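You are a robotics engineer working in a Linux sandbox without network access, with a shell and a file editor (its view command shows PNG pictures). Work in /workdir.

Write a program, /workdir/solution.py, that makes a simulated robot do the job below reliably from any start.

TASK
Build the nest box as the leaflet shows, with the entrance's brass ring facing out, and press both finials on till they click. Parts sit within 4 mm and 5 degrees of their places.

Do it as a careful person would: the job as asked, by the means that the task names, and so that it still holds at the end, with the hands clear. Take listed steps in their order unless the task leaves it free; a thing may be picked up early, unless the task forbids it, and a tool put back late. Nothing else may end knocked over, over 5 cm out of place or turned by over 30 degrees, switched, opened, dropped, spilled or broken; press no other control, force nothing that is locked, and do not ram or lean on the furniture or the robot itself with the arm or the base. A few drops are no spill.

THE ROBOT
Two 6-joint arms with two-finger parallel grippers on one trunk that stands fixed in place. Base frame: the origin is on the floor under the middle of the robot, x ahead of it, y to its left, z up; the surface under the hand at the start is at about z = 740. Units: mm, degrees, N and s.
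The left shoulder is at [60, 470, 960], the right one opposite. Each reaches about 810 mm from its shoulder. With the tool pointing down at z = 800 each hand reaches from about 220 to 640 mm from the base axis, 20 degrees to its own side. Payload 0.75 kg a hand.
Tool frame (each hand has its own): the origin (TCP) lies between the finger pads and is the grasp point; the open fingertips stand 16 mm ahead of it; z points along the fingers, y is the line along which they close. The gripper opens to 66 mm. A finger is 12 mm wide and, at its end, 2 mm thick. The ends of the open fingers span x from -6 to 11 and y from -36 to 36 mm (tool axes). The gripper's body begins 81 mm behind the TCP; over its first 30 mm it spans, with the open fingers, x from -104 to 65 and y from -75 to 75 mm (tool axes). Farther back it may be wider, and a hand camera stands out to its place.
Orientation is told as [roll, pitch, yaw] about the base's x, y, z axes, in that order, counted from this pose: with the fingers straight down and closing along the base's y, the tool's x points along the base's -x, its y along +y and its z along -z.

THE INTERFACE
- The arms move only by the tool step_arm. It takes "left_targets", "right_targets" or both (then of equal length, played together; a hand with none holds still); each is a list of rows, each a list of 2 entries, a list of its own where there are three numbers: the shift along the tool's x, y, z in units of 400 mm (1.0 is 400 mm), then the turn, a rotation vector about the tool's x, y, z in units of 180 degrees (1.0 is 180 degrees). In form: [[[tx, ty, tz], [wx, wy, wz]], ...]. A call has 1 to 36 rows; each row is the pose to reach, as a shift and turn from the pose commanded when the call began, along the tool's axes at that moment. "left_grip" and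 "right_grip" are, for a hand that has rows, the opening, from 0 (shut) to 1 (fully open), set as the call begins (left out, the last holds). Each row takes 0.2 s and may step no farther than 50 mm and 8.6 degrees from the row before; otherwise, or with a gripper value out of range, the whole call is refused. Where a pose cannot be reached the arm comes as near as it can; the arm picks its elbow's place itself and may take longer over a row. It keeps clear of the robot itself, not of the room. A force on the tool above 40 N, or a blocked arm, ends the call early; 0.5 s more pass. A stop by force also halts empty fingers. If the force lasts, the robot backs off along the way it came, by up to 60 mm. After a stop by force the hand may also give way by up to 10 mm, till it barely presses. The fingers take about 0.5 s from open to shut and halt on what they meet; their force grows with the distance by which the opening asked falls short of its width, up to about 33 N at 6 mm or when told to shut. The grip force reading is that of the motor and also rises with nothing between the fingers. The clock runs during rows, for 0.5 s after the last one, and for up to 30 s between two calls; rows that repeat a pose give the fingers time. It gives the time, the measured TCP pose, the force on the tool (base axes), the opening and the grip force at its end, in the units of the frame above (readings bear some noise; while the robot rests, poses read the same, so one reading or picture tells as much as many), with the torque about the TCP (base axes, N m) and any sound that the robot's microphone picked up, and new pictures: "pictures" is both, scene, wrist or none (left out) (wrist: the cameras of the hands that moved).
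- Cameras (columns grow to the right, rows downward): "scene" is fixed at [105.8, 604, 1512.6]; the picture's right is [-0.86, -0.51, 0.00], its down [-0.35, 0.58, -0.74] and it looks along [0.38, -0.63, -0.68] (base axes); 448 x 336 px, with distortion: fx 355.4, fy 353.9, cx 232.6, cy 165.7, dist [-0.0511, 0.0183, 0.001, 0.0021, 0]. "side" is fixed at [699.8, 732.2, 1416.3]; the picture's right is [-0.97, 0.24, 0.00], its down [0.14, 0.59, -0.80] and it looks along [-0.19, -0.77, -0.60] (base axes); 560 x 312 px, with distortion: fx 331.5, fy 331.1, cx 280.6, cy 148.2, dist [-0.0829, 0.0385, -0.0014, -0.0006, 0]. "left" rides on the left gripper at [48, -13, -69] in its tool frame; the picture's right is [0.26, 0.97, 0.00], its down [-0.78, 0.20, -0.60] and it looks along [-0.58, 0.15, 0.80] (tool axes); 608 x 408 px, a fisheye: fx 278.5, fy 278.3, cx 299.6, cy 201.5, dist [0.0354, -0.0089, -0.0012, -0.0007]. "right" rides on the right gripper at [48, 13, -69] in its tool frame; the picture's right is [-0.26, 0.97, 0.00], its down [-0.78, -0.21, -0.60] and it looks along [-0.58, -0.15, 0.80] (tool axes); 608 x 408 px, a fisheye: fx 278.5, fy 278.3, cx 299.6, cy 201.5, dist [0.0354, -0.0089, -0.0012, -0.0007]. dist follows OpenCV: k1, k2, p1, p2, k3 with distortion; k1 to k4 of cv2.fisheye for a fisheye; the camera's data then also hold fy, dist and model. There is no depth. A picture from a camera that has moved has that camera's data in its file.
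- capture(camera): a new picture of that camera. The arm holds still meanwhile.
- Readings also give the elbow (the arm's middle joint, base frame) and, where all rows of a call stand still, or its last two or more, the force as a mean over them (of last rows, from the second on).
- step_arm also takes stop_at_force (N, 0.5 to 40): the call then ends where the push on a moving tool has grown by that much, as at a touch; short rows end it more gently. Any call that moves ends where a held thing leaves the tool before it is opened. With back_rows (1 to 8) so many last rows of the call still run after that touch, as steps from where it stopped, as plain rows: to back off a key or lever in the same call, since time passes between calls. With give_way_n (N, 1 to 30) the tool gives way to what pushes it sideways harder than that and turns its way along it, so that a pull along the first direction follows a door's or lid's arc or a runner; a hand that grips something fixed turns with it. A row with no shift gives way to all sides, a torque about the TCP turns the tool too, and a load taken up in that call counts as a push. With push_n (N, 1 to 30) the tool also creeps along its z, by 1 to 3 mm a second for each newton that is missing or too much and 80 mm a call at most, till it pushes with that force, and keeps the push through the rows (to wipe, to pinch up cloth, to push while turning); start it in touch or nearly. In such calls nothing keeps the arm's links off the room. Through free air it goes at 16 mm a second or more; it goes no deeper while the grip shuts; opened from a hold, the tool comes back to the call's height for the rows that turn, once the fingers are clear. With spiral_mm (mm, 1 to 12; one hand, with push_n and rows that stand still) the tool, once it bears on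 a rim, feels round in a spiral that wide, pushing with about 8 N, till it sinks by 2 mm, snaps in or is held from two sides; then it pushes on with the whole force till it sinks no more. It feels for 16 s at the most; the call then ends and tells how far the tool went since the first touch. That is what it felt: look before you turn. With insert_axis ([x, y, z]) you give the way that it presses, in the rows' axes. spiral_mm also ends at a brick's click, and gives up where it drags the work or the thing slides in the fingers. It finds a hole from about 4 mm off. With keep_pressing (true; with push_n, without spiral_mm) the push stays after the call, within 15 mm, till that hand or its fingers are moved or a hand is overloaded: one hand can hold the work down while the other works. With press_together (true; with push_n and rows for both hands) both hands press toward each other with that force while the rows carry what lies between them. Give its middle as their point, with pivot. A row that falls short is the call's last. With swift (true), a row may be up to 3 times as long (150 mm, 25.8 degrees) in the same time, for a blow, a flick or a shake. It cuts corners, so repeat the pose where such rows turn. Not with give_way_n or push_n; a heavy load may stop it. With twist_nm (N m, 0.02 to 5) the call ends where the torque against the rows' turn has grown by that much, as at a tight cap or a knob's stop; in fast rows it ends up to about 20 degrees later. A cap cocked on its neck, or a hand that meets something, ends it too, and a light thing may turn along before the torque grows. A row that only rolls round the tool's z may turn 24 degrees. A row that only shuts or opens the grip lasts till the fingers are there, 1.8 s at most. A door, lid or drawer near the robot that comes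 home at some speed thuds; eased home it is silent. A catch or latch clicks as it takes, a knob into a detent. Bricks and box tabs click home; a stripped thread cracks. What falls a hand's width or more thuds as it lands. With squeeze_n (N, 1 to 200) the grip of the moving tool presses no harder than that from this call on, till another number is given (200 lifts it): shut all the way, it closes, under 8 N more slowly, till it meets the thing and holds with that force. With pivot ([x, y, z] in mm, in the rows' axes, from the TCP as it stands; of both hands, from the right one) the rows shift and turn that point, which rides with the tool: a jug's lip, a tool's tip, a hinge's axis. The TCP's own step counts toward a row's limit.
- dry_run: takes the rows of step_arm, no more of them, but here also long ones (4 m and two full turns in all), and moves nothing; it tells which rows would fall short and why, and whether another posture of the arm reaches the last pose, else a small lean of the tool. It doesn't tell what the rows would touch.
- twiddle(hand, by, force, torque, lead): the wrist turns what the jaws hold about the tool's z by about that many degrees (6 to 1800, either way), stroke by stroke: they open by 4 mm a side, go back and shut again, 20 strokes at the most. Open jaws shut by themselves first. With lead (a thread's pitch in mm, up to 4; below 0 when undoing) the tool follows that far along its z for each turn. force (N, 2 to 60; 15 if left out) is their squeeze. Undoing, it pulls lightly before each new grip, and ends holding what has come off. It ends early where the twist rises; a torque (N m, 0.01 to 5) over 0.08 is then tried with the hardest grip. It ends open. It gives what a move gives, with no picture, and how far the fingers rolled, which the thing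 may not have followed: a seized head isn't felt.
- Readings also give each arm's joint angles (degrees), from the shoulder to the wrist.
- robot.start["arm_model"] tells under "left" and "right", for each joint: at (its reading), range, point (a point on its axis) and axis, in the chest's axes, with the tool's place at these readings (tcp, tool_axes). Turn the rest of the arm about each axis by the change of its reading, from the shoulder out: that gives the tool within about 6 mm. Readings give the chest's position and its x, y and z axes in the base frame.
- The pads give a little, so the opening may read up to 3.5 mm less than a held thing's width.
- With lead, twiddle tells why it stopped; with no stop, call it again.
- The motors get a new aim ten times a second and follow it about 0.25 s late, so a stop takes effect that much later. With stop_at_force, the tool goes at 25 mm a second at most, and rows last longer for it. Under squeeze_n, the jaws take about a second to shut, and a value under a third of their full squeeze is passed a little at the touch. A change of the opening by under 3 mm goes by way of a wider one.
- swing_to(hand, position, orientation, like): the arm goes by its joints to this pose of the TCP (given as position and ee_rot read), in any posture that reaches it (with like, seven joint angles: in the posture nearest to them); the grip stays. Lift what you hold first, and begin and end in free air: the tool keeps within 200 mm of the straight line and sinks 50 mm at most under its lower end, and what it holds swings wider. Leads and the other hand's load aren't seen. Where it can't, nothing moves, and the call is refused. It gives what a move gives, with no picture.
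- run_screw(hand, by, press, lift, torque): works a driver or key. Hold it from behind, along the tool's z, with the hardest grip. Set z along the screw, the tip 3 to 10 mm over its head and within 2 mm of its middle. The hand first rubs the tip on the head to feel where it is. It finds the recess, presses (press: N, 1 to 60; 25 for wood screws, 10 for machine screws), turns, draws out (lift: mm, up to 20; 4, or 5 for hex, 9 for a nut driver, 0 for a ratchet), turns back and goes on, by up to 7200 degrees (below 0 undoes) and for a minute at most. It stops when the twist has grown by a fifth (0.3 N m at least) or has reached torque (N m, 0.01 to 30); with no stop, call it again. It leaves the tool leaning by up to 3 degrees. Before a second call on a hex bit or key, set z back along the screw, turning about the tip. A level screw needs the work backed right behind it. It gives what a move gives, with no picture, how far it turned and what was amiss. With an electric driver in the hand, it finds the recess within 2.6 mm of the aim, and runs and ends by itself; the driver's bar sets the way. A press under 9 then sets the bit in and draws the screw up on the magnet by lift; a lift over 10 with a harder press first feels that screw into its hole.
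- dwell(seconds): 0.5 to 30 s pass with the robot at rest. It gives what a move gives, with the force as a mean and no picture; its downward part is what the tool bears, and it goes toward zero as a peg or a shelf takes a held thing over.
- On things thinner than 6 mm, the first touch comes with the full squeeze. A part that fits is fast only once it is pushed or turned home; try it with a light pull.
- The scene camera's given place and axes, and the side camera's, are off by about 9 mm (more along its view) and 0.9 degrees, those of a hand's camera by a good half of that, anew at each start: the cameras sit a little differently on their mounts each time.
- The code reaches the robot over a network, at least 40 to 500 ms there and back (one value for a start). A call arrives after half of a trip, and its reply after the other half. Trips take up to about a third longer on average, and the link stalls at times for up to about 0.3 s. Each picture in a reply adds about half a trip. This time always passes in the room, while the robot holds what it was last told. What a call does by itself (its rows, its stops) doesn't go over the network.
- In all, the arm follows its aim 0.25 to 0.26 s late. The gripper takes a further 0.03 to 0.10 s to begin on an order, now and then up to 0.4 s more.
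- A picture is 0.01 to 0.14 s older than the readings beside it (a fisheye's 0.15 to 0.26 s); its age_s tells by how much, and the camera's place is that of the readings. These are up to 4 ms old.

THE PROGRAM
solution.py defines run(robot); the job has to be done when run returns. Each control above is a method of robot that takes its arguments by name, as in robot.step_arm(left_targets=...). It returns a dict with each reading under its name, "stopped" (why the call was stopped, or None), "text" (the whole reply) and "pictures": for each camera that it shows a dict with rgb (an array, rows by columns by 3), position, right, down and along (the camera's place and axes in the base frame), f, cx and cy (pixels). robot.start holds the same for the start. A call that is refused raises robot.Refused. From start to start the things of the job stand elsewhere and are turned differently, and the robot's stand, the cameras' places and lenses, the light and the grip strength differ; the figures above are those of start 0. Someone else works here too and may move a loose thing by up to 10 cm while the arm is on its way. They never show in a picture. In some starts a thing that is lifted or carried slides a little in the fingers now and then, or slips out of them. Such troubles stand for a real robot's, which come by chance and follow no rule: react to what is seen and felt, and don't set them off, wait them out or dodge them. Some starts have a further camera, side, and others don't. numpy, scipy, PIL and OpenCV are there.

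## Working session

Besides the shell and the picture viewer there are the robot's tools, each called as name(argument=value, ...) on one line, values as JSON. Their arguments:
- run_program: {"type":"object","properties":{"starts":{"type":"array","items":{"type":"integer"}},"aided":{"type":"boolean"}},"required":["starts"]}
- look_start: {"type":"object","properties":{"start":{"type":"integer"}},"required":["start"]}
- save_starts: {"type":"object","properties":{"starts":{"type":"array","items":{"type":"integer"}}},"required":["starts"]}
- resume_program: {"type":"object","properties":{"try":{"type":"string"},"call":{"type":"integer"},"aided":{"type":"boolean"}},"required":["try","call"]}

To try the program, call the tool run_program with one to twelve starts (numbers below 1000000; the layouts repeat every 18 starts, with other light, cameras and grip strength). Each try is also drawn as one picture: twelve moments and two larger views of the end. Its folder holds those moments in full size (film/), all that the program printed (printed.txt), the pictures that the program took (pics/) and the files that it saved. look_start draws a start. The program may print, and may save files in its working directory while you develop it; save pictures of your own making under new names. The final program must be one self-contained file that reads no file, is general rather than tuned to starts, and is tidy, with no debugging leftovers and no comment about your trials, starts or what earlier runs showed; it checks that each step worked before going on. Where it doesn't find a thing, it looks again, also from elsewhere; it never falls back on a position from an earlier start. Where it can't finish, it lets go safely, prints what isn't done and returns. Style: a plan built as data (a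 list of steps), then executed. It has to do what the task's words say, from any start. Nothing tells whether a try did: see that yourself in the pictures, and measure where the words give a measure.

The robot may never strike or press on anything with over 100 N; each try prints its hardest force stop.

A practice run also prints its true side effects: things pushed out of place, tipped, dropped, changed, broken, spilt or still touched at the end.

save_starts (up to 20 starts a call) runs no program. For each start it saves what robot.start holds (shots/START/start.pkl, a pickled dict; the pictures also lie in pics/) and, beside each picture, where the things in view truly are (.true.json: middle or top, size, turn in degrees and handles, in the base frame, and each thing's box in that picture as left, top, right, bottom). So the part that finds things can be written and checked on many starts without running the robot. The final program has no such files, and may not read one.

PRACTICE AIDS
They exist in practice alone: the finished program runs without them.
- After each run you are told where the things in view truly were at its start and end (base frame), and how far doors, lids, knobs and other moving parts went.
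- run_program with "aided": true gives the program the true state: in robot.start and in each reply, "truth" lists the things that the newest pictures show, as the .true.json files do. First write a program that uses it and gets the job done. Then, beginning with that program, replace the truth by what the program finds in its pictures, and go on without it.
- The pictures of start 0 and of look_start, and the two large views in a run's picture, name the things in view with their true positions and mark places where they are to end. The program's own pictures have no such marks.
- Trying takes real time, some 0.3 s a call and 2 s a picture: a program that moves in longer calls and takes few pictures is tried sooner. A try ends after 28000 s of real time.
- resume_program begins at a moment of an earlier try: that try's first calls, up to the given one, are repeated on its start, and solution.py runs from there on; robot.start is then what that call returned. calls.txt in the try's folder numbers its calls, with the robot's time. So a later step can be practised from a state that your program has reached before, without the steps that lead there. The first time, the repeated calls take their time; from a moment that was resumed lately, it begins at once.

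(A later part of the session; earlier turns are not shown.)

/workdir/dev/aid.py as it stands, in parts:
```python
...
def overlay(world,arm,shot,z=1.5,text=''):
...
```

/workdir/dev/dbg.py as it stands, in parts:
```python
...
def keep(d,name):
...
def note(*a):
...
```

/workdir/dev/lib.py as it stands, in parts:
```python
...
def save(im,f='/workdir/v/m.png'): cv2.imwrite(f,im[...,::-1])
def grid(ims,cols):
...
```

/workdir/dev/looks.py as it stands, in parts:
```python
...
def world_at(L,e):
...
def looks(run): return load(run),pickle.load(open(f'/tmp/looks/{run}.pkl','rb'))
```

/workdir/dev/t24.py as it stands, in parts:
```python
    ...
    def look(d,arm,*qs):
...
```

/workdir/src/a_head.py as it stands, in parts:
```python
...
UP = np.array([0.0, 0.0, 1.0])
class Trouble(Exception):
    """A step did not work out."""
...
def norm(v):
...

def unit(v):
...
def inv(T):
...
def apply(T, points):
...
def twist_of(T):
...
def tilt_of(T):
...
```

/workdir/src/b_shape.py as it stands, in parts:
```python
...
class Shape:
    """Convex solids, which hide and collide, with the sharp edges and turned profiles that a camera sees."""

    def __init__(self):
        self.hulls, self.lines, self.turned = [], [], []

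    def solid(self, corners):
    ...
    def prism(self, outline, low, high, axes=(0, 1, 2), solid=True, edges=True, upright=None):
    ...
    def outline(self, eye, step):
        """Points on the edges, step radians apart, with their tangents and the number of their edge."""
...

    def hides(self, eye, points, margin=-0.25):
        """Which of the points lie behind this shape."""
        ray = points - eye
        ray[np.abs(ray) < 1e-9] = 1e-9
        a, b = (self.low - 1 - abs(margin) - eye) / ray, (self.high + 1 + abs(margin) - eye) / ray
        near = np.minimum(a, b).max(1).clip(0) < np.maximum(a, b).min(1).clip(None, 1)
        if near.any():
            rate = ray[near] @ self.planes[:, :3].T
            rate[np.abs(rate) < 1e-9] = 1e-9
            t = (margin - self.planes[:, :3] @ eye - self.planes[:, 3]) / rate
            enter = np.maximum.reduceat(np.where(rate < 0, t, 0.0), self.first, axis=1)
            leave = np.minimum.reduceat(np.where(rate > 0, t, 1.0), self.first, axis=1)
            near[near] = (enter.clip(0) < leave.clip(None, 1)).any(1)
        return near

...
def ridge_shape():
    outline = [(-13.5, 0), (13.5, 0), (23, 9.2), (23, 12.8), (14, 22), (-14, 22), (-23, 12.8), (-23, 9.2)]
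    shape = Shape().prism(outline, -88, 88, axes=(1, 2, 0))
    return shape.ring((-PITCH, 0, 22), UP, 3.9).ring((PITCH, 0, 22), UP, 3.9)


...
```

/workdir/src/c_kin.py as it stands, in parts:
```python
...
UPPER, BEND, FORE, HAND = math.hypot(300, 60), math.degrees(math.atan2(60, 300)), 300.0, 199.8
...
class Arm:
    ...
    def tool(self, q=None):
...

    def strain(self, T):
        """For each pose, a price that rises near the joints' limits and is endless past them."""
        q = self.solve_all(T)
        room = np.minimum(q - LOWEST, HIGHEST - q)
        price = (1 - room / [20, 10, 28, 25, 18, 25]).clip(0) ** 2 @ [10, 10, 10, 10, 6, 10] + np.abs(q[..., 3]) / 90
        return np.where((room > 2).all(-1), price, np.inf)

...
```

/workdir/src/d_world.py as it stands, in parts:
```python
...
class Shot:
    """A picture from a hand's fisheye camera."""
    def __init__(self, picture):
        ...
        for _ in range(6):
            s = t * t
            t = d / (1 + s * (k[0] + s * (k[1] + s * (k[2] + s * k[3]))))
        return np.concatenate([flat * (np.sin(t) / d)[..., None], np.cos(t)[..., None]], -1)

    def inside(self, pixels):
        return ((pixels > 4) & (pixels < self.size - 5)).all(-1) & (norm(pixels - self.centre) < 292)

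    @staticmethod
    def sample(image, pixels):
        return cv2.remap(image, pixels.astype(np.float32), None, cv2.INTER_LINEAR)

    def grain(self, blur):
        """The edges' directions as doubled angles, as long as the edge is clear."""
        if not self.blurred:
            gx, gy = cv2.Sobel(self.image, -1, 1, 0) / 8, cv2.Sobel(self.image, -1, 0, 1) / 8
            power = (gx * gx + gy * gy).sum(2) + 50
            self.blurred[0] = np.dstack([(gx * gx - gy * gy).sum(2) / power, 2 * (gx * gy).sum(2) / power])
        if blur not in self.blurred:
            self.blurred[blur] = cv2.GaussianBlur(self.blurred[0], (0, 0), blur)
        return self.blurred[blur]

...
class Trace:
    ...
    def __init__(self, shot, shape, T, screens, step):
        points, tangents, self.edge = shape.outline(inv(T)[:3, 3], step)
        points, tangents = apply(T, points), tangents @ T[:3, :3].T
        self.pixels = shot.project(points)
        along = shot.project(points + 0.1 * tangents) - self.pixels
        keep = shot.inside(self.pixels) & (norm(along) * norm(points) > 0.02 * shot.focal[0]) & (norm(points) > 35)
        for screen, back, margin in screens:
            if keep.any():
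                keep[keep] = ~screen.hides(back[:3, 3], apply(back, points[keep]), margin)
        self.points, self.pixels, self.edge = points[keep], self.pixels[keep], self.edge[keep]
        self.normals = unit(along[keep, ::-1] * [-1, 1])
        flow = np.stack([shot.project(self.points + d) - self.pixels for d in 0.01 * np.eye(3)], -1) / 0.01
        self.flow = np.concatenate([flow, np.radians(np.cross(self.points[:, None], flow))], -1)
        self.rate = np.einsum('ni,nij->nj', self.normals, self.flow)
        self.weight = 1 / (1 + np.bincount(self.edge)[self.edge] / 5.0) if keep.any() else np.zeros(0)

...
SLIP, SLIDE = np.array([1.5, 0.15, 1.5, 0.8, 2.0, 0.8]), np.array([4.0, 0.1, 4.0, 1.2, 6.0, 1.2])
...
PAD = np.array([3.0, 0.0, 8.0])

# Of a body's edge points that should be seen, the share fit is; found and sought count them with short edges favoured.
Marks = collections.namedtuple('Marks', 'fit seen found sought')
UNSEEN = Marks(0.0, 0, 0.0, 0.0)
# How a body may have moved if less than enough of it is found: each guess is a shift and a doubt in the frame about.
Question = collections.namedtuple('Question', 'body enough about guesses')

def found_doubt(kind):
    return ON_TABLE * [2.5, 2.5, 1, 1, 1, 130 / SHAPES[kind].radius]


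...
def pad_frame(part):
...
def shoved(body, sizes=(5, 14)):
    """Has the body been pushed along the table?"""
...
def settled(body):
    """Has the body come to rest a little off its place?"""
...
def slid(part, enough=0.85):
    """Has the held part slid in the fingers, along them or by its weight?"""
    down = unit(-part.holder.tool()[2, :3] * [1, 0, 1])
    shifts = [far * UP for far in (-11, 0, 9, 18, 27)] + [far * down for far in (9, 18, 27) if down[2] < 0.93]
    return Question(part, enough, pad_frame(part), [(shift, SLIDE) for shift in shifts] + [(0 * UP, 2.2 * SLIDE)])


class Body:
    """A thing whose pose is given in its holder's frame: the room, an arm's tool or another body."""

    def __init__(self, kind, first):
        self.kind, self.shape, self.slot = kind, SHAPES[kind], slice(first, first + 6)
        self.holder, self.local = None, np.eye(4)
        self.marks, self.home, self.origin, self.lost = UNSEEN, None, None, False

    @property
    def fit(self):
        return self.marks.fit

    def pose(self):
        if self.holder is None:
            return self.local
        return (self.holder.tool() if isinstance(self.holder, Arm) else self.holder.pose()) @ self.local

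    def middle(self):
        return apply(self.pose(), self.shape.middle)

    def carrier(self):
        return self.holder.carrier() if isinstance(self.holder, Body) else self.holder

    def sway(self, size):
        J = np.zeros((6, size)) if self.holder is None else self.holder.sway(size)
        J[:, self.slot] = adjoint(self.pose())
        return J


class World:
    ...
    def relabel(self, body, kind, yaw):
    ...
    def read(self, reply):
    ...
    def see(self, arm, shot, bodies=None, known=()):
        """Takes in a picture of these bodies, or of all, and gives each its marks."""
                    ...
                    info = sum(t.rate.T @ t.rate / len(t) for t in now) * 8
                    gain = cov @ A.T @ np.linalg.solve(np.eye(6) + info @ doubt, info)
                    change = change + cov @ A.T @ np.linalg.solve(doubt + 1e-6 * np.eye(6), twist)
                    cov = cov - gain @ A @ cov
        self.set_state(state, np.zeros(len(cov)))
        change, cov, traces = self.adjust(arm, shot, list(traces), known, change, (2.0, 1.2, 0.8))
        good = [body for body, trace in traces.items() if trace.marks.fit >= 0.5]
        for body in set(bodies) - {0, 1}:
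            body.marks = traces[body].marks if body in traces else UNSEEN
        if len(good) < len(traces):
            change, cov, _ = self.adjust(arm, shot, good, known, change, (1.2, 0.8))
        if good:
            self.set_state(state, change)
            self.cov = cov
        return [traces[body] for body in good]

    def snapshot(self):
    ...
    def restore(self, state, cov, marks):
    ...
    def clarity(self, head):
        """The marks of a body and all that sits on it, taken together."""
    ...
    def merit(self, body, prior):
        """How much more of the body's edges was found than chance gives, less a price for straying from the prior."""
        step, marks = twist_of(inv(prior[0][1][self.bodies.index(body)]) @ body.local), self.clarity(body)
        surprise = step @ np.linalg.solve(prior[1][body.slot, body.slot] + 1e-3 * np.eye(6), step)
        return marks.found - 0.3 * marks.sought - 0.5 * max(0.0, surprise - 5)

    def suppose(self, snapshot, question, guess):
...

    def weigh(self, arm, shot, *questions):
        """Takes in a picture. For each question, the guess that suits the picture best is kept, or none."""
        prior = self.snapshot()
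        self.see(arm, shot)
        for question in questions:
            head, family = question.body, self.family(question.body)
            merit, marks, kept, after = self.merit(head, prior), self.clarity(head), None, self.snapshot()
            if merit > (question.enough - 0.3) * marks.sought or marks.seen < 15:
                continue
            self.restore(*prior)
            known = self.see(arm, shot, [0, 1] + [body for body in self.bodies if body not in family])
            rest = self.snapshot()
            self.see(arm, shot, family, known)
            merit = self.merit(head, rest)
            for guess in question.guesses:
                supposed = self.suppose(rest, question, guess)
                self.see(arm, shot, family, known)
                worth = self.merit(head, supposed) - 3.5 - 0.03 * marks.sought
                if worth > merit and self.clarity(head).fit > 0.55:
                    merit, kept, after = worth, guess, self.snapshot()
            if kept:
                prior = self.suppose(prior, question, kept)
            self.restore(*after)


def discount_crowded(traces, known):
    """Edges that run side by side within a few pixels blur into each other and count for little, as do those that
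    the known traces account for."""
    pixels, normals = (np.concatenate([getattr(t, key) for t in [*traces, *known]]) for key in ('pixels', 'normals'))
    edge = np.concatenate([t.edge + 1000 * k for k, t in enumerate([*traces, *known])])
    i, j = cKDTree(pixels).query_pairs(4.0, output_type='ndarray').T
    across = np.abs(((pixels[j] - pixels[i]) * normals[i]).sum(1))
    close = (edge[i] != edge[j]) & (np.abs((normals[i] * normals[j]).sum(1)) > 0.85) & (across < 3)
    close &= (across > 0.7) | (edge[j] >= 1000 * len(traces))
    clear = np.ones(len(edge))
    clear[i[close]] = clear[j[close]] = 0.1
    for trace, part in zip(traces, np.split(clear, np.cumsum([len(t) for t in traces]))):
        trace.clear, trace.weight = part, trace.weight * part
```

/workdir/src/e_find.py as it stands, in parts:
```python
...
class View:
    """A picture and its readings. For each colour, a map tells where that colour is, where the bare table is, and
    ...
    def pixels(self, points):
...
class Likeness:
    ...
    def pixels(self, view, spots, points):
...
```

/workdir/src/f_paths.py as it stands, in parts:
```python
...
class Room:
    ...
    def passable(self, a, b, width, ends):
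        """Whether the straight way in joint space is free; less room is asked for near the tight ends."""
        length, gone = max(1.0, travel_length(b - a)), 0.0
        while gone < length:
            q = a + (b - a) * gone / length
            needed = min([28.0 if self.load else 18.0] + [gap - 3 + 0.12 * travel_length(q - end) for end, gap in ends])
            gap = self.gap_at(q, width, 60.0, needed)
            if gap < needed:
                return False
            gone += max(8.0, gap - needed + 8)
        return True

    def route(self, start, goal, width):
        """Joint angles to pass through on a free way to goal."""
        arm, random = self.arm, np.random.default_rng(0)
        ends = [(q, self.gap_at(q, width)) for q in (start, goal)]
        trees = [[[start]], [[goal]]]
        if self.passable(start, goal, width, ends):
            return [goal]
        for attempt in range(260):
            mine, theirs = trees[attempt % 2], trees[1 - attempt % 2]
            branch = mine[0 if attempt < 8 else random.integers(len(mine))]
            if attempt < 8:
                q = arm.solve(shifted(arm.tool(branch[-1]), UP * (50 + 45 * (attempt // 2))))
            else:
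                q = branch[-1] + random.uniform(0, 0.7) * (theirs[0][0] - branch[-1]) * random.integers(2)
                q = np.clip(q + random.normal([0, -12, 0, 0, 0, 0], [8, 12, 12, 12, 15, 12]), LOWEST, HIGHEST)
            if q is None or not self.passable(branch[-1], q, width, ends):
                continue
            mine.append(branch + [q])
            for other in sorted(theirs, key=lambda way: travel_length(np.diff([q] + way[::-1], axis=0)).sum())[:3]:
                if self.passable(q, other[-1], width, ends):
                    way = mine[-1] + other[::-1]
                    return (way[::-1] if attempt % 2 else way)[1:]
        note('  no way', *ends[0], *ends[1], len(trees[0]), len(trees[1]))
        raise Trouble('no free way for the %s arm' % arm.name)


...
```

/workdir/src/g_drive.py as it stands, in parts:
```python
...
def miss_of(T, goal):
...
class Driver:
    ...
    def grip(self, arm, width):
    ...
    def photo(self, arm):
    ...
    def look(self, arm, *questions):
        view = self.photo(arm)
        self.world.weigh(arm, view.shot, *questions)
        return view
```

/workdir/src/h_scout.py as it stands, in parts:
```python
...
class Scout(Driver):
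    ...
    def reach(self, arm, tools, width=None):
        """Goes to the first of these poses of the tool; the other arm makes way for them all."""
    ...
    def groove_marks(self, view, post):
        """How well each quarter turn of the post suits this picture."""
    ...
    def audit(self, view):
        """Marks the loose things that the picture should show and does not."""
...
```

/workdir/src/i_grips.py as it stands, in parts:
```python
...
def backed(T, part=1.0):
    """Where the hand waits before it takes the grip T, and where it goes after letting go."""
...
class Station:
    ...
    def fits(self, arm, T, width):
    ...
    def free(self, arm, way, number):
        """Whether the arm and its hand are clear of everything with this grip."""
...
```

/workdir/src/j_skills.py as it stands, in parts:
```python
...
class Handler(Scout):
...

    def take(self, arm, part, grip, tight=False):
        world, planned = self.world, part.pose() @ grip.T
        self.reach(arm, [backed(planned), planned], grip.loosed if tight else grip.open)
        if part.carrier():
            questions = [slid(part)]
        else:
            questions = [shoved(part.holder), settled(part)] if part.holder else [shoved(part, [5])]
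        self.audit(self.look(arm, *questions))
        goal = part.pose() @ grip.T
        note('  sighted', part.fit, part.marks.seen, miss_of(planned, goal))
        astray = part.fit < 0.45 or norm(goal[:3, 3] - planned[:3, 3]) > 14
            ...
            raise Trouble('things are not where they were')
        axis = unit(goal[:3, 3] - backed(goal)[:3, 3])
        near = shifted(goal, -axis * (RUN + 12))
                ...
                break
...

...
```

```bash
cd /workdir; python - <<'E'
def sub(p,a,b):
    s=open(p).read(); assert s.count(a)==1,(p,a,s.count(a)); open(p,'w').write(s.replace(a,b))
p='src/d_world.py'
s=open(p).read(); i=s.index('    def weigh(self'); j=s.index('def discount_crowded')
s=s[:i]+'''    def weigh(self, arm, shot, questions, witness):
        """Takes in a picture. For each question, the guess that suits the picture best is kept, or none. Before a part
        counts as moved in the other hand, that hand's camera has its say too: witness takes its picture."""
        prior, other = self.snapshot(), self.other(arm)
        self.see(arm, shot)
        for question in questions:
            head, family = question.body, self.family(question.body)
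            marks, unmoved = self.clarity(head), self.snapshot()
            if self.merit(head, prior) > (question.enough - 0.3) * marks.sought or marks.seen < 15:
                continue
            self.restore(*prior)
            known = self.see(arm, shot, [0, 1] + [body for body in self.bodies if body not in family])
            rest = self.snapshot()
            self.see(arm, shot, family, known)
            merits, outcomes = [self.merit(head, rest)], [(None, unmoved)]
            for guess in question.guesses:
                supposed = self.suppose(rest, question, guess)
                self.see(arm, shot, family, known)
                if self.clarity(head).fit > 0.55:
                    merits.append(self.merit(head, supposed) - 3.5 - 0.03 * marks.sought)
                    outcomes.append((guess, self.snapshot()))
            if np.argmax(merits) and head.holder is other:
                second = witness(other)
                for number, (_, outcome) in enumerate(outcomes):
                    self.restore(*outcome)
                    self.see(other, second, [0, 1, head])
                    merits[number] += head.marks.surplus
            guess, outcome = outcomes[np.argmax(merits)]
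            if guess:
                prior = self.suppose(prior, question, guess)
            self.restore(*outcome)


'''+s[j:]
open(p,'w').write(s)
sub(p,'''# Of a body's edge points that should be seen, the share fit is; found and sought count them with short edges favoured.
Marks = collections.namedtuple('Marks', 'fit seen found sought')
UNSEEN = Marks(0.0, 0, 0.0, 0.0)
# How a body''','''# How a body''')
sub(p,'''def found_doubt(kind):''','''class Marks(collections.namedtuple('Marks', 'fit seen found sought', defaults=(0.0, 0, 0.0, 0.0))):
    """Of the edge points that should be seen, the share fit is; found and sought count them, short edges favoured."""

    @property
    def surplus(self):
        """How much more was found than chance gives."""
        return self.found - 0.3 * self.sought


def found_doubt(kind):''')
sub(p,"self.lost = UNSEEN, None","self.lost = Marks(), None")
sub(p,"if body in traces else UNSEEN","if body in traces else Marks()")
sub(p,'''        """How much more of the body's edges was found than chance gives, less a price for straying from the prior."""
        step, marks = twist_of(inv(prior[0][1][self.bodies.index(body)]) @ body.local), self.clarity(body)
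''','''        """How well the body's edges were found, less a price for straying from the prior."""
        step = twist_of(inv(prior[0][1][self.bodies.index(body)]) @ body.local)
''')
sub(p,"return marks.found - 0.3 * marks.sought - 0.5 * max(0.0, surprise - 5)","return self.clarity(body).surplus - 0.5 * max(0.0, surprise - 5)")
sub(p,'''    """Has the held part slid in the fingers, along them or by its weight?"""
    down = unit(-part.holder.tool()[2, :3] * [1, 0, 1])
    shifts = [far * UP for far in (-11, 0, 9, 18, 27)] + [far * down for far in (9, 18, 27) if down[2] < 0.93]
    return Question(part, enough, pad_frame(part), [(shift, SLIDE) for shift in shifts] + [(0 * UP, 2.2 * SLIDE)])
''','''    """Has the held part slid in the fingers since it was taken, along them or by its weight?"""
    down, back = unit(-part.holder.tool()[2, :3] * [1, 0, 1]), PAD - apply(part.local @ part.holder.grip.T, PAD)
    shifts = [far * UP for far in (-10, 0, 9, 18, 27)] + [far * down for far in (9, 18, 27) if down[2] < 0.93]
    return Question(part, enough, pad_frame(part), [(back + way, SLIDE) for way in shifts] + [(0 * UP, 2.2 * SLIDE)])
''')
sub(p,'''        points, tangents, self.edge = shape.outline(inv(T)[:3, 3], step)
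''','''        points, tangents, self.edge = shape.outline(inv(T)[:3, 3], step)
        self.clear = shape.clearness(inv(T)[:3, 3], points, tangents)
''')
sub(p,'''        self.points, self.pixels, self.edge = points[keep], self.pixels[keep], self.edge[keep]
''','''        self.points, self.pixels = points[keep], self.pixels[keep]
        self.edge, self.clear = self.edge[keep], self.clear[keep]
''')
sub(p,'''        self.weight = 1 / (1 + np.bincount(self.edge)[self.edge] / 5.0) if keep.any() else np.zeros(0)''',
'''        self.weight = self.clear ** 0.5 / (1 + np.bincount(self.edge, minlength=1)[self.edge] / 5.0)''')
sub(p,"trace.clear, trace.weight = part, trace.weight * part","trace.clear, trace.weight = trace.clear * part, trace.weight * part")
p='src/b_shape.py'
sub(p,'''    def __init__(self):
        self.hulls, self.lines, self.turned = [], [], []
''','''    def __init__(self, pale=False):
        self.hulls, self.lines, self.turned, self.pale = [], [], [], pale
''')
sub(p,'''    def hides(self, eye''','''    def clearness(self, eye, points, tangents):
        """How plainly each edge point shows: a pale shape's lengthwise edges hardly do unless they bound it."""
        if not self.pale:
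            return np.ones(len(points))
        beyond, aside = eye + 2 * (points - eye), 2 * unit(np.cross(points - eye, tangents))
        inner = self.hides(eye, beyond + aside) & self.hides(eye, beyond - aside)
        return np.where(inner & (np.abs(tangents[:, 0]) > 0.999), 0.1, 1.0)

    def hides(self, eye''')
sub(p,'''    outline = [(-13.5, 0), (13.5, 0), (23, 9.2), (23, 12.8), (14, 22), (-14, 22), (-23, 12.8), (-23, 9.2)]
    shape = Shape().prism(''','''    outline = [(-14, 0), (14, 0), (23, 9.2), (23, 12.8), (14, 22), (-14, 22), (-23, 12.8), (-23, 9.2)]
    shape = Shape(pale=True).prism(''')
p='src/g_drive.py'
sub(p,"self.world.weigh(arm, view.shot, *questions)","self.world.weigh(arm, view.shot, questions, lambda other: self.photo(other).shot)")
p='src/c_kin.py'
sub(p,'''    def strain(self, T):''','''    @staticmethod
    def outreach(q):
        """How far the wrist is from the shoulder's upright axis; close to it the arm may flip over."""
        return UPPER * np.sin(np.radians(q[..., 1] + BEND)) + FORE * np.sin(np.radians(q[..., 1] + q[..., 2]))

    def strain(self, T):''')
sub(p,"return np.where((room > 2).all(-1), price, np.inf)","return np.where((room > 2).all(-1) & (self.outreach(q) > 100), price, np.inf)")
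p='src/f_paths.py'
sub(p,'''            if gap < needed:
                return False
''','''            if gap < needed or self.arm.outreach(q) < min(90.0, self.arm.outreach(a) - 1):
                return False
''')
sub(p,'''                    way = mine[-1] + other[::-1]
                    return (way[::-1] if attempt % 2 else way)[1:]
''','''                    way = mine[-1] + other[::-1]
                    way = way[::-1] if attempt % 2 else way
                    return (way if attempt < 8 else self.tighten(way, width, ends))[1:]
''')
sub(p,'''    def route(self, start, goal, width):''','''    def tighten(self, way, width, ends):
        """Draws the way's corners in, as far as it stays free."""
        for share, i in itertools.product((1, 0.5, 0.5, 0.3), range(1, len(way) - 1)):
            q = way[i] + share * ((way[i - 1] + way[i + 1]) / 2 - way[i])
            if self.passable(way[i - 1], q, width, ends) and self.passable(q, way[i + 1], width, ends):
                way[i] = q
        return way

    def route(self, start, goal, width):''')
E
cat /tmp/d1.txt /tmp/d2.txt
```

```text
(no output)
```

```bash
cd /workdir; python - <<'E'
def sub(p,a,b):
    s=open(p).read(); assert s.count(a)==1,(p,a,s.count(a)); open(p,'w').write(s.replace(a,b))
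p='src/j_skills.py'
s=open(p).read(); i=s.index('    def take(self'); j=s.index('        axis = unit(goal[:3, 3] - backed(goal)')
s=s[:i]+'''    def sight(self, arm, part, grip, width):
        """Brings the open hand before the part, makes sure that it is where it was thought to be, and gives the view."""
        if part.carrier():
            ask = [slid]
        else:
            ask = [lambda _: shoved(part.holder), settled] if part.holder else [lambda _: shoved(part, [5])]
        for _ in range(3 if part.carrier() else 1):
            planned = part.pose() @ grip.T
            self.reach(arm, [backed(planned), planned], width)
            view = self.look(arm, *[question(part) for question in ask])
            self.audit(view)
            note('  sighted', part.fit, part.marks.seen, miss_of(planned, part.pose() @ grip.T))
            if any(body.lost for body in self.world.bodies):
                break
            if part.fit > 0.45 and norm((part.pose() @ grip.T - planned)[:3, 3]) < 14:
                return view
        else:
            part.lost = part.holder is None
        raise Trouble('things are not where they were')

    def take(self, arm, part, grip, tight=False):
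        view = self.sight(arm, part, grip, grip.loosed if tight else grip.open)
        if part.kind == 'post' and not tight and not part.carrier():
            marks = self.groove_marks(view, part)
            note('  grooves', marks - marks.max())
            if marks.max() > marks[0] + 10:
                self.world.relabel(part, 'post', 90 * marks.argmax())
                raise Trouble('the grooves of the post face another way')
        goal = part.pose() @ grip.T
'''+s[j:]
open(p,'w').write(s)
E
sleep 500; cat /tmp/d1.txt /tmp/d2.txt
```

```text
Stopped: could not make out the entrance at its place
Not done: fit the entrance wall; fit the perch; fit the back gable; fit the front gable; fit the left roof board; fit the right roof board; fit the ridge bar; fit the back finial; fit the front finial; take the hands clear
019_start45 379 380 104
The nest box is built.
019_start61 562 563 145
The nest box is built.
019_start50 511 512 131
The nest box is built.
019_start60 560 561 135
```

```bash
cd /workdir; python - <<'E'
def sub(p,a,b):
    s=open(p).read(); assert s.count(a)==1,(p,a,s.count(a)); open(p,'w').write(s.replace(a,b))
p='src/j_skills.py'
sub(p,'''        if part.carrier():
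            ask = [slid]
        else:
            ask = [lambda _: shoved(part.holder), settled] if part.holder else [lambda _: shoved(part, [5])]
''','')
sub(p,"*[question(part) for question in ask])","*strayed(part))")
sub(p,"makes sure that it is where it was thought to be, and gives the view.","and makes sure that it is where it was thought to be.")
sub('src/d_world.py','''class Body:''','''def strayed(part):
    """The questions to ask of a part that is about to be taken."""
    if part.carrier():
        return [slid(part)]
    return [shoved(part.holder), settled(part)] if part.holder else [shoved(part, [5])]


class Body:''')
E
cd dev; cat > t25.py <<'E'
"""redoes the looks of a run with the present source: t25.py filter run..."""
from looks import *
import lib
np.set_printoptions(precision=1)
def redo(L,E,k):
    e=E[k]; w,arm,shot=world_at(L,e); asked=[]
    def witness(other):
        asked.append(1)
        p=next(x for x in E[k::-1] if x['arm']==other.name)
        return Shot(L[p['n']][2]['pictures'][other.name])
    qs=[getattr(lib,n)(w.bodies[i],*a) for n,i,a in e['qs']]
    w.weigh(arm,shot,qs,witness); return w,arm,shot,qs,asked
if __name__=='__main__':
  cond=sys.argv[1]
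  for run in sys.argv[2:]:
    L,E=looks(run)
    for k,e in enumerate(E):
        if not e['qs']: continue
        name,i,_=e['qs'][-1] if e['qs'][-1][0]=='settled' else e['qs'][0]; kind=e['before']['bodies'][i][0]; n=e['n']; why=e['why'][0]; old=e['marks'][i][0]
        if not eval(cond): continue
        w,arm,shot,qs,asked=redo(L,E,k); b=w.bodies[i]; before=e['before']['bodies'][i][1]
        tr=[t for t in L[n][2].get('truth',[]) if kind[:4] in t['name']]; tr=min(tr,key=lambda t:norm(b.middle()-t['centre'])) if tr else None
        print(run[9:],n,why,kind,'fit %.2f old %.2f'%(b.fit,old),'W' if asked else '','new',twist_of(b.local@inv(before)) if b.carrier() else '','old',twist_of(e['after'][i]@inv(before)) if b.carrier() else '',tr and ('dz %.1f tilt %.1f/%d'%(b.middle()[2]-tr['centre'][2],tilt_of(b.pose()),tr['tilt'])),flush=True)
E
python t25.py "281<=n<=286" 019_start45; python t25.py "kind=='ridge'" 019_start61
```

```text
45 281 watch entrance fit 0.75 old 0.76 W new [ 0.2 -0.1  0.1 -0.3 -0.1  0.2] old [-14.1  -0.   22.8  -0.5  -0.1   0.1] dz 0.5 tilt 15.4/15
45 285 hold_look entrance fit 0.90 old 0.73  new [ 13.8  -0.  -23.1   0.    0.8  -0.3] old [-2.8 -0.6 36.9 -1.4  2.6 -1. ] dz 1.0 tilt 0.8/1
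45 286 watch entrance fit 0.98 old 0.50 W new [ 16.1  -0.2 -60.1   1.1  -1.7   0.4] old [-0. -0. -0. -0. -0.  0.] dz -0.2 tilt 1.2/1
61 426 take ridge fit 0.94 old 0.68  new  old  dz -0.0 tilt 0.0/0
61 431 hold_look ridge fit 0.74 old 0.81  new [ 0.1 -0.3  5.  -1.2  8.7  0.1] old [-0.3 -0.2  5.6 -1.3  8.7 -0.3] dz -14.3 tilt 9.4/1
61 435 hold_look ridge fit 0.83 old 0.77  new [ 0.4  0.3 -5.2  1.3 -8.8 -0.3] old [ 0.7  0.2 -0.7  1.4  0.4  0.4] dz 0.6 tilt 8.3/8
61 437 take ridge fit 0.88 old 0.60 W new [-1.9 -0.  -4.1 -0.7 -8.1  0.2] old [-2.  -0.  -3.9 -0.2 -8.3 -0.3] dz 0.6 tilt 7.1/7
61 440 hold_look ridge fit 0.73 old 0.76  new [ 1.9 -0.3  2.9 -1.5  7.4  0.1] old [ 1.7 -0.4  3.1 -1.4  7.4  0.4] dz -11.7 tilt 7.3/0
61 446 lower ridge fit 0.91 old 0.75  new  old  dz -0.0 tilt 0.0/0
61 448 take ridge fit 0.93 old 0.66  new  old  dz -0.0 tilt 0.0/0
61 454 hold_look ridge fit 0.81 old 0.78  new [-1.9 -0.3  6.9 -0.4  8.1  1.1] old [-0.6 -0.4  5.  -1.3  8.1 -0.1] dz -13.4 tilt 8.7/0
61 457 hold_look ridge fit 0.84 old 0.79  new [-0.2  0.2  0.6  3.3  0.4  0.9] old [ 0.3  0.3 -0.1  2.4  0.4  0.2] dz -13.4 tilt 2.7/8
61 459 take ridge fit 0.88 old 0.73 W new [-1.   0.3 -4.4 -1.  -7.4 -1.6] old [-0.8 -0.1 -4.4 -1.1 -7.3 -1.4] dz 0.4 tilt 7.0/7
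61 462 hold_look ridge fit 0.78 old 0.77  new [ 0.7 -0.1  3.8 -1.6  6.5  0.7] old [ 0.6 -0.3  3.9 -1.   6.5  1.3] dz -10.5 tilt 6.7/1
61 468 lower ridge fit 0.93 old 0.76  new  old  dz -0.0 tilt 0.0/0
61 470 take ridge fit 0.94 old 0.67  new  old  dz -0.0 tilt 0.0/0
61 476 hold_look ridge fit 0.78 old 0.81  new [-0.2 -0.3  4.4 -1.5  8.2  0. ] old [-1.7 -0.4  6.3 -0.3  8.3  1.6] dz -12.7 tilt 8.6/0
61 479 hold_look ridge fit 0.76 old 0.76  new [ 1.4  0.3 -1.8  0.8  0.4 -0.6] old [ 1.6  0.1 -1.9  2.4  0.4 -0.6] dz -12.8 tilt 2.8/8
61 481 take ridge fit 0.85 old 0.70 W new [-2.4  0.5 -4.4 -3.5 -1.9 -1.5] old [-2.3 -0.4 -4.5 -4.  -1.8 -0.9] dz 1.0 tilt 2.8/2
61 490 hold_look ridge fit 0.85 old 0.71  new [-0.  -0.1  0.3 -0.5 -0.1  0.5] old [ 0.  -0.   0.2 -0.1 -0.2  0.3] dz 0.1 tilt 1.1/0
61 494 watch ridge fit 0.75 old 0.56 W new [-0.5  0.  -0.2  0.   0.3 -0. ] old [ 6.4  0.   6.  -0.1  0.1 -1.1] dz 0.3 tilt 0.6/1
61 497 hold_look ridge fit 0.78 old 0.58  new [-6.6 -0.7 -6.3 -0.2  0.2  1.1] old [-6.7  0.4 -6.3  1.9  0.2 -0.2] dz 0.7 tilt 0.7/0
61 498 watch ridge fit 0.73 old 0.83  new [-0.1 -0.   0.4 -0.1  0.1  0.1] old [-0.  -0.   0.5 -0.2  0.   0.1] dz 0.3 tilt 1.6/0
61 500 hold_look ridge fit 0.77 old 0.80  new [-0.   0.4 -0.3  0.4  0.2 -0.2] old [-0.   0.5 -0.3  0.9  0.2 -0.6] dz -0.0 tilt 1.4/0
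61 503 watch ridge fit 0.79 old 0.80  new [ 0.3 -0.   0.4 -0.1  0.   0. ] old [ 0.4 -0.   0.5 -0.2 -0.   0.1] dz 0.0 tilt 0.3/3
61 506 hold_look ridge fit 0.77 old 0.83  new [-0.4  0.  -0.5  0.1  0.  -0.2] old [-0.4  0.1 -0.5  0.4  0.  -0.3] dz -0.2 tilt 0.5/2
61 507 watch ridge fit 0.64 old 0.70  new [ 0.5 -0.   0.5 -0.2  0.3  0. ] old [ 0.6 -0.1  0.5 -0.3  0.5  0.1] dz 0.8 tilt 0.5/2
61 511 watch ridge fit 0.86 old 0.88  new [-0.8 -0.4 -0.8 -1.8 -0.3  0.7] old [-0.5 -0.4 -0.7 -1.9 -0.4  0.9] dz -0.4 tilt 1.7/2
61 514 stays ridge fit 0.88 old 0.46  new  old  dz -0.2 tilt 0.6/0
61 515 stays ridge fit 0.92 old 0.89  new  old  dz 0.5 tilt 1.3/0
```

```bash
cd /workdir/dev; cat > t26.py <<'E'
from t25 import *
ims=[]
L,E=looks(sys.argv[1])
for n in map(int,sys.argv[2:]):
    k=[e['n'] for e in E].index(n); e=E[k]
    w,arm,shot=world_at(L,e); w.see(arm,shot); b=w.bodies[e['qs'][0][1]]
    ims.append(overlay(w,arm,shot,1.6,'%d null %.2f %.1f/%.1f'%(n,b.fit,b.marks.found,b.marks.sought)))
    w,arm,shot,qs,_=redo(L,E,k); b=qs[0].body
    ims.append(overlay(w,arm,shot,1.6,'%d kept %.2f %.1f/%.1f'%(n,b.fit,b.marks.found,b.marks.sought)))
save(grid(ims,2))
E
python t26.py 019_start61 431 454; cat /tmp/d1.txt /tmp/d2.txt | grep 019
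```

```text
019_start45 379 380 104
019_start61 562 563 145
019_start50 511 512 131
019_start60 560 561 135
```

View /workdir/v/m.png

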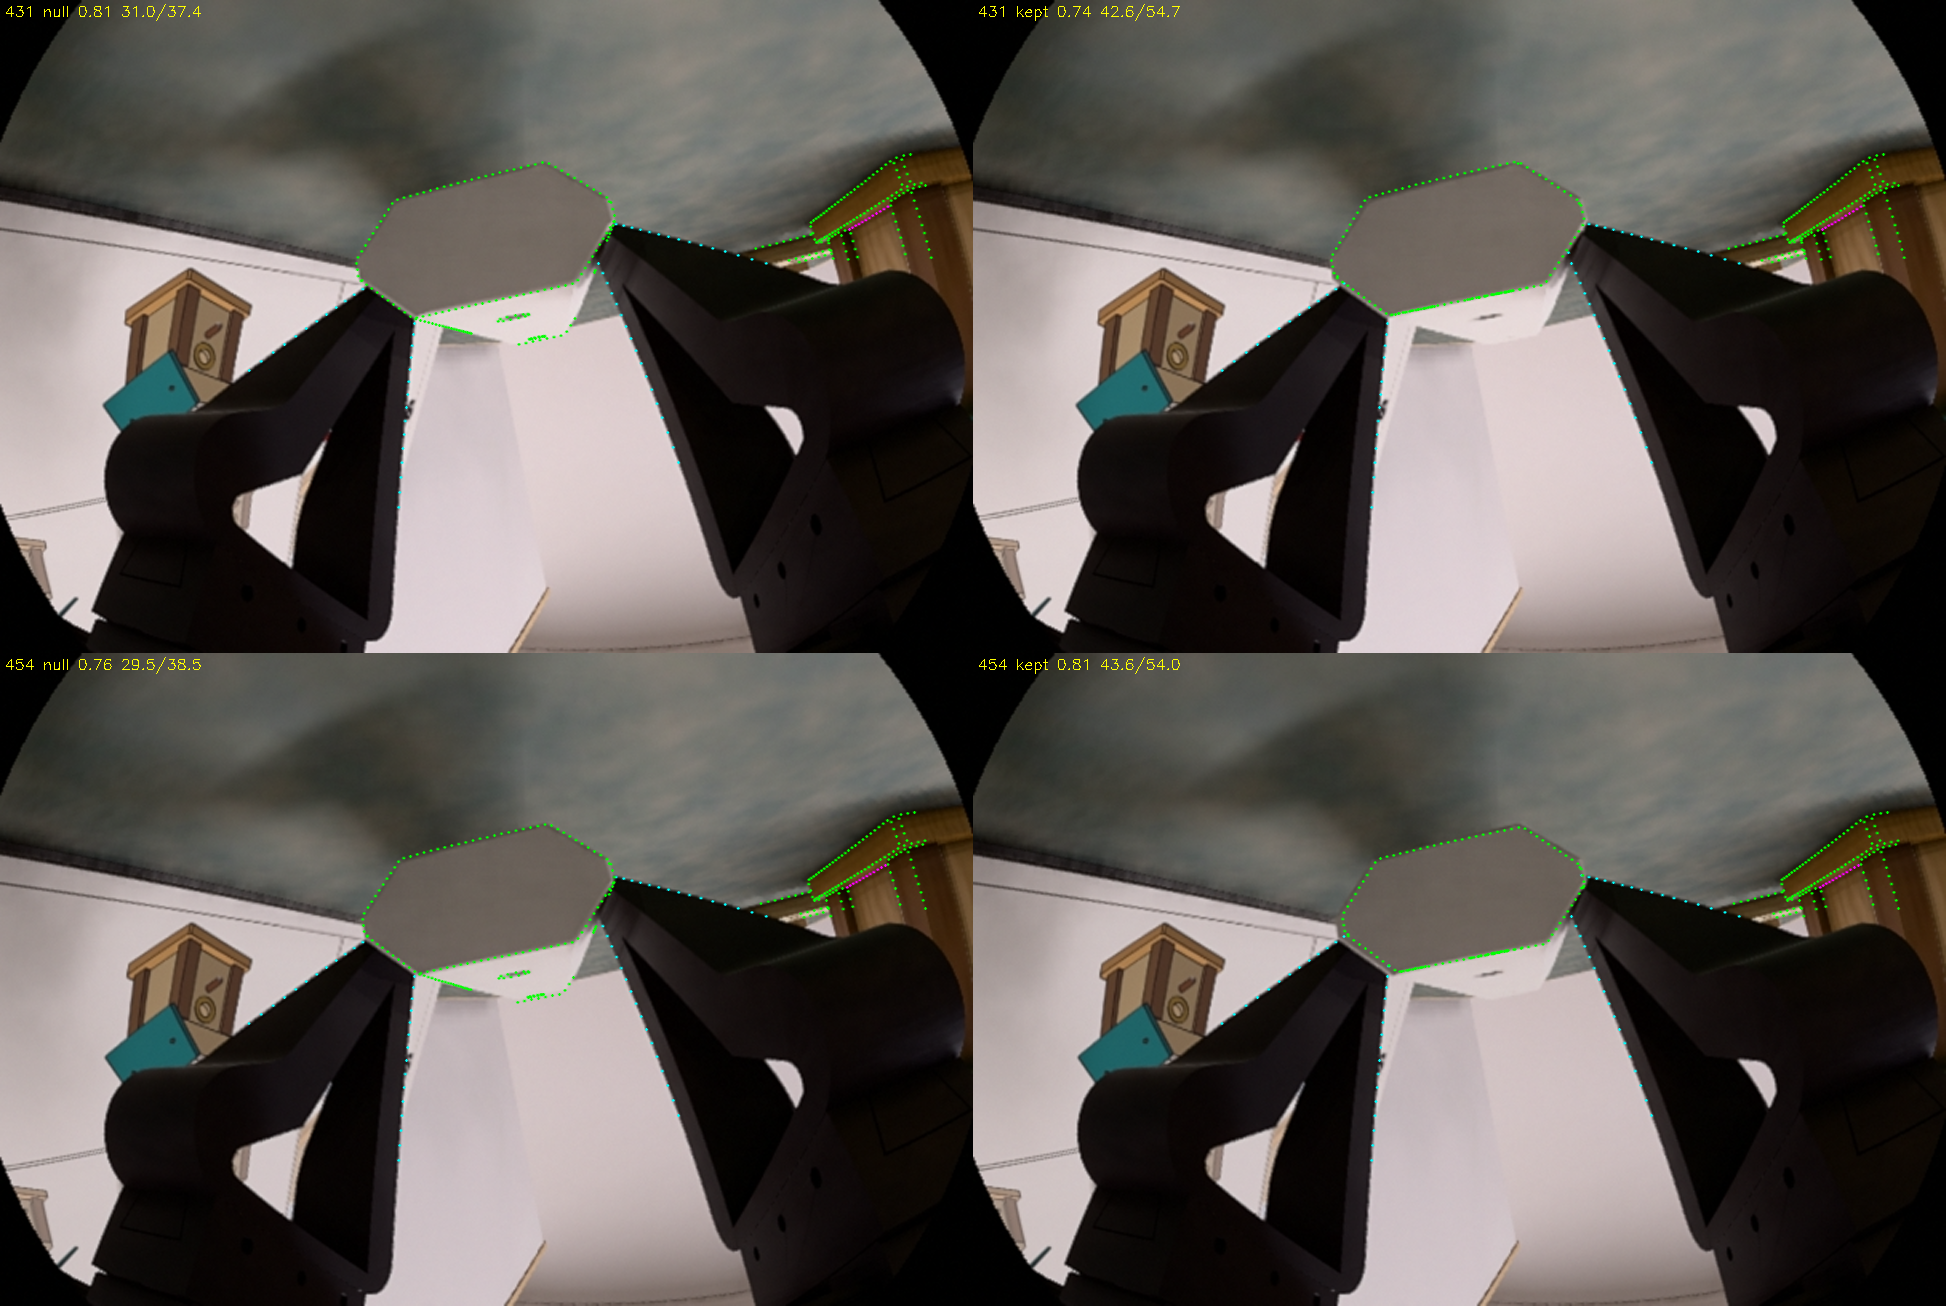

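```bash
cd /workdir; python - <<'E'
def sub(p,a,b):
    s=open(p).read(); assert s.count(a)==1,(p,a,s.count(a)); open(p,'w').write(s.replace(a,b))
p='src/d_world.py'
sub(p,'''    """Edges that run side by side within a few pixels blur into each other and count for little, as do those that
    the known traces account for."""''','''    """Edges that run side by side within a few pixels blur into each other and count for little, as do those that
    the known traces account for; of edges that coincide only one counts."""''')
sub(p,'''    close &= (across > 0.7) | (edge[j] >= 1000 * len(traces))
    clear = np.ones(len(edge))
    clear[i[close]] = clear[j[close]] = 0.1
''','''    clear = np.ones(len(edge))
    clear[j[close]] = clear[i[close & ((across > 0.7) | (edge[j] >= 1000 * len(traces)))]] = 0.1
''')
E
cd dev; python t25.py "281<=n<=286" 019_start45; python t25.py "kind=='ridge' and why=='hold_look'" 019_start61;  cat /tmp/d1.txt /tmp/d2.txt | grep 019
```

```text
45 281 watch entrance fit 0.83 old 0.76  new [-0.  -0.   0.1 -0.3  0.1  0.1] old [-14.1  -0.   22.8  -0.5  -0.1   0.1] dz 0.4 tilt 15.3/15
45 285 hold_look entrance fit 0.90 old 0.73  new [ 13.9  -0.  -23.2   0.    0.8  -0.3] old [-2.8 -0.6 36.9 -1.4  2.6 -1. ] dz 1.1 tilt 0.8/1
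45 286 watch entrance fit 0.99 old 0.50 W new [ 16.5  -0.  -60.1   1.2  -1.8   0.4] old [-0. -0. -0. -0. -0.  0.] dz -0.1 tilt 1.1/1
61 431 hold_look ridge fit 0.79 old 0.81  new [-0.7  0.1  0.1  0.1  0.  -0.5] old [-0.3 -0.2  5.6 -1.3  8.7 -0.3] dz -0.4 tilt 0.6/1
61 435 hold_look ridge fit 0.86 old 0.77  new [ 0.1  0.1 -5.   1.4 -9.5  0.8] old [ 0.7  0.2 -0.7  1.4  0.4  0.4] dz 1.7 tilt 8.9/8
61 440 hold_look ridge fit 0.83 old 0.76  new [ 0.6 -0.1  1.1 -0.9  1.3  0.5] old [ 1.7 -0.4  3.1 -1.4  7.4  0.4] dz -2.3 tilt 1.8/0
61 454 hold_look ridge fit 0.75 old 0.78  new [-1.3 -0.2  0.8 -0.2 -0.7  0.6] old [-0.6 -0.4  5.  -1.3  8.1 -0.1] dz 0.6 tilt 0.8/0
61 457 hold_look ridge fit 0.80 old 0.79  new [ 0.2  0.5 -4.3  1.4 -8.3 -0.8] old [ 0.3  0.3 -0.1  2.4  0.4  0.2] dz 0.0 tilt 8.0/8
61 462 hold_look ridge fit 0.77 old 0.77  new [-0.4  0.1  2.8 -0.8  2.7  1. ] old [ 0.6 -0.3  3.9 -1.   6.5  1.3] dz -4.4 tilt 3.1/1
61 476 hold_look ridge fit 0.75 old 0.81  new [-0.9 -0.  -0.1  0.2  0.1 -0.6] old [-1.7 -0.4  6.3 -0.3  8.3  1.6] dz 0.3 tilt 0.7/0
61 479 hold_look ridge fit 0.83 old 0.76  new [ 1.7  0.3 -6.   0.4 -8.3 -1.9] old [ 1.6  0.1 -1.9  2.4  0.4 -0.6] dz 0.6 tilt 8.0/8
61 490 hold_look ridge fit 0.75 old 0.71  new [-0.  -0.   0.3 -0.2 -0.1  0.4] old [ 0.  -0.   0.2 -0.1 -0.2  0.3] dz -0.0 tilt 0.8/0
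61 497 hold_look ridge fit 0.66 old 0.58  new [-6.7  0.6 -6.2  1.9  0.2 -0.1] old [-6.7  0.4 -6.3  1.9  0.2 -0.2] dz 0.5 tilt 1.8/0
61 500 hold_look ridge fit 0.77 old 0.80  new [ 0.   0.4 -0.3  0.5  0.2 -0.2] old [-0.   0.5 -0.3  0.9  0.2 -0.6] dz -0.2 tilt 1.5/0
61 506 hold_look ridge fit 0.84 old 0.83  new [-0.4  0.  -0.4  0.   0.  -0.1] old [-0.4  0.1 -0.5  0.4  0.  -0.3] dz -0.4 tilt 0.4/2
019_start45 379 380 104
019_start61 562 563 145
019_start50 511 512 131
019_start60 560 561 135
019_start71 633 634 166
```

```bash
cd /workdir/dev; cat > t27.py <<'E'
"""all looks of the runs with the present source; prints what differs"""
from t25 import *
for run in sys.argv[1:]:
    L,E=looks(run); fits={}; G=[]
    for k,e in enumerate(E):
        if not e['qs']: continue
        name,i,_=e['qs'][-1] if e['qs'][-1][0]=='settled' else e['qs'][0]
        if e['why'][0]=='take' and name=='shoved' and len(e['qs'])==2: i=e['qs'][1][1]
        n=e['n']; why=e['why'][0]; old=e['marks'][i][0]
        w,arm,shot,qs,asked=redo(L,E,k); b=w.bodies[i]; before=e['before']['bodies'][i][1]
        diff=norm(apply(b.local,b.shape.corners)-apply(e['after'][i],b.shape.corners)).max()
        fits.setdefault(why,[]).append((b.fit,old))
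        if why=='take' and b.kind=='post' and not b.carrier():
            d=Scout.__new__(Scout); d.world=w; m=d.groove_marks(View(arm,shot,None),b); G.append((m-m.max()).round().astype(int).tolist())
        if diff>2.5 or b.fit<.6 or asked:
            tr=[t for t in L[n][2].get('truth',[]) if b.kind[:4] in t['name']]; tr=min(tr,key=lambda t:norm(b.middle()-t['centre'])) if tr else None
            print(run[9:],n,why,b.kind,'fit %.2f old %.2f'%(b.fit,old),'W' if asked else '','new',twist_of(b.local@inv(before)),'old',twist_of(e['after'][i]@inv(before)),tr and ('dz %.1f tilt %.1f/%d'%(b.middle()[2]-tr['centre'][2],tilt_of(b.pose()),tr['tilt'])),flush=True)
    print(run,{k:np.mean(v,0).round(2).tolist() for k,v in fits.items()},G,flush=True)
E
sleep 420; cat /tmp/d1.txt /tmp/d2.txt | grep 019
```

```text
019_start45 379 380 104
019_start61 562 563 145
019_start66 590 591 143
019_start63 530 531 134
019_start50 511 512 131
019_start60 560 561 135
019_start71 633 634 166
019_start62 582 583 142
```

```bash
cd /workdir/dev; (python t27.py 019_start71 019_start50 019_start60 019_start62 > /tmp/a.txt 2>&1 & python t27.py 019_start66 019_start63 019_start61 019_start69 > /tmp/b.txt 2>&1; wait); cat /tmp/a.txt /tmp/b.txt | cut -c1-330
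```

```text
Still running in the background as job /tmp/bash_jobs.1000/3f7f57a195b9 (pid 8307).
```

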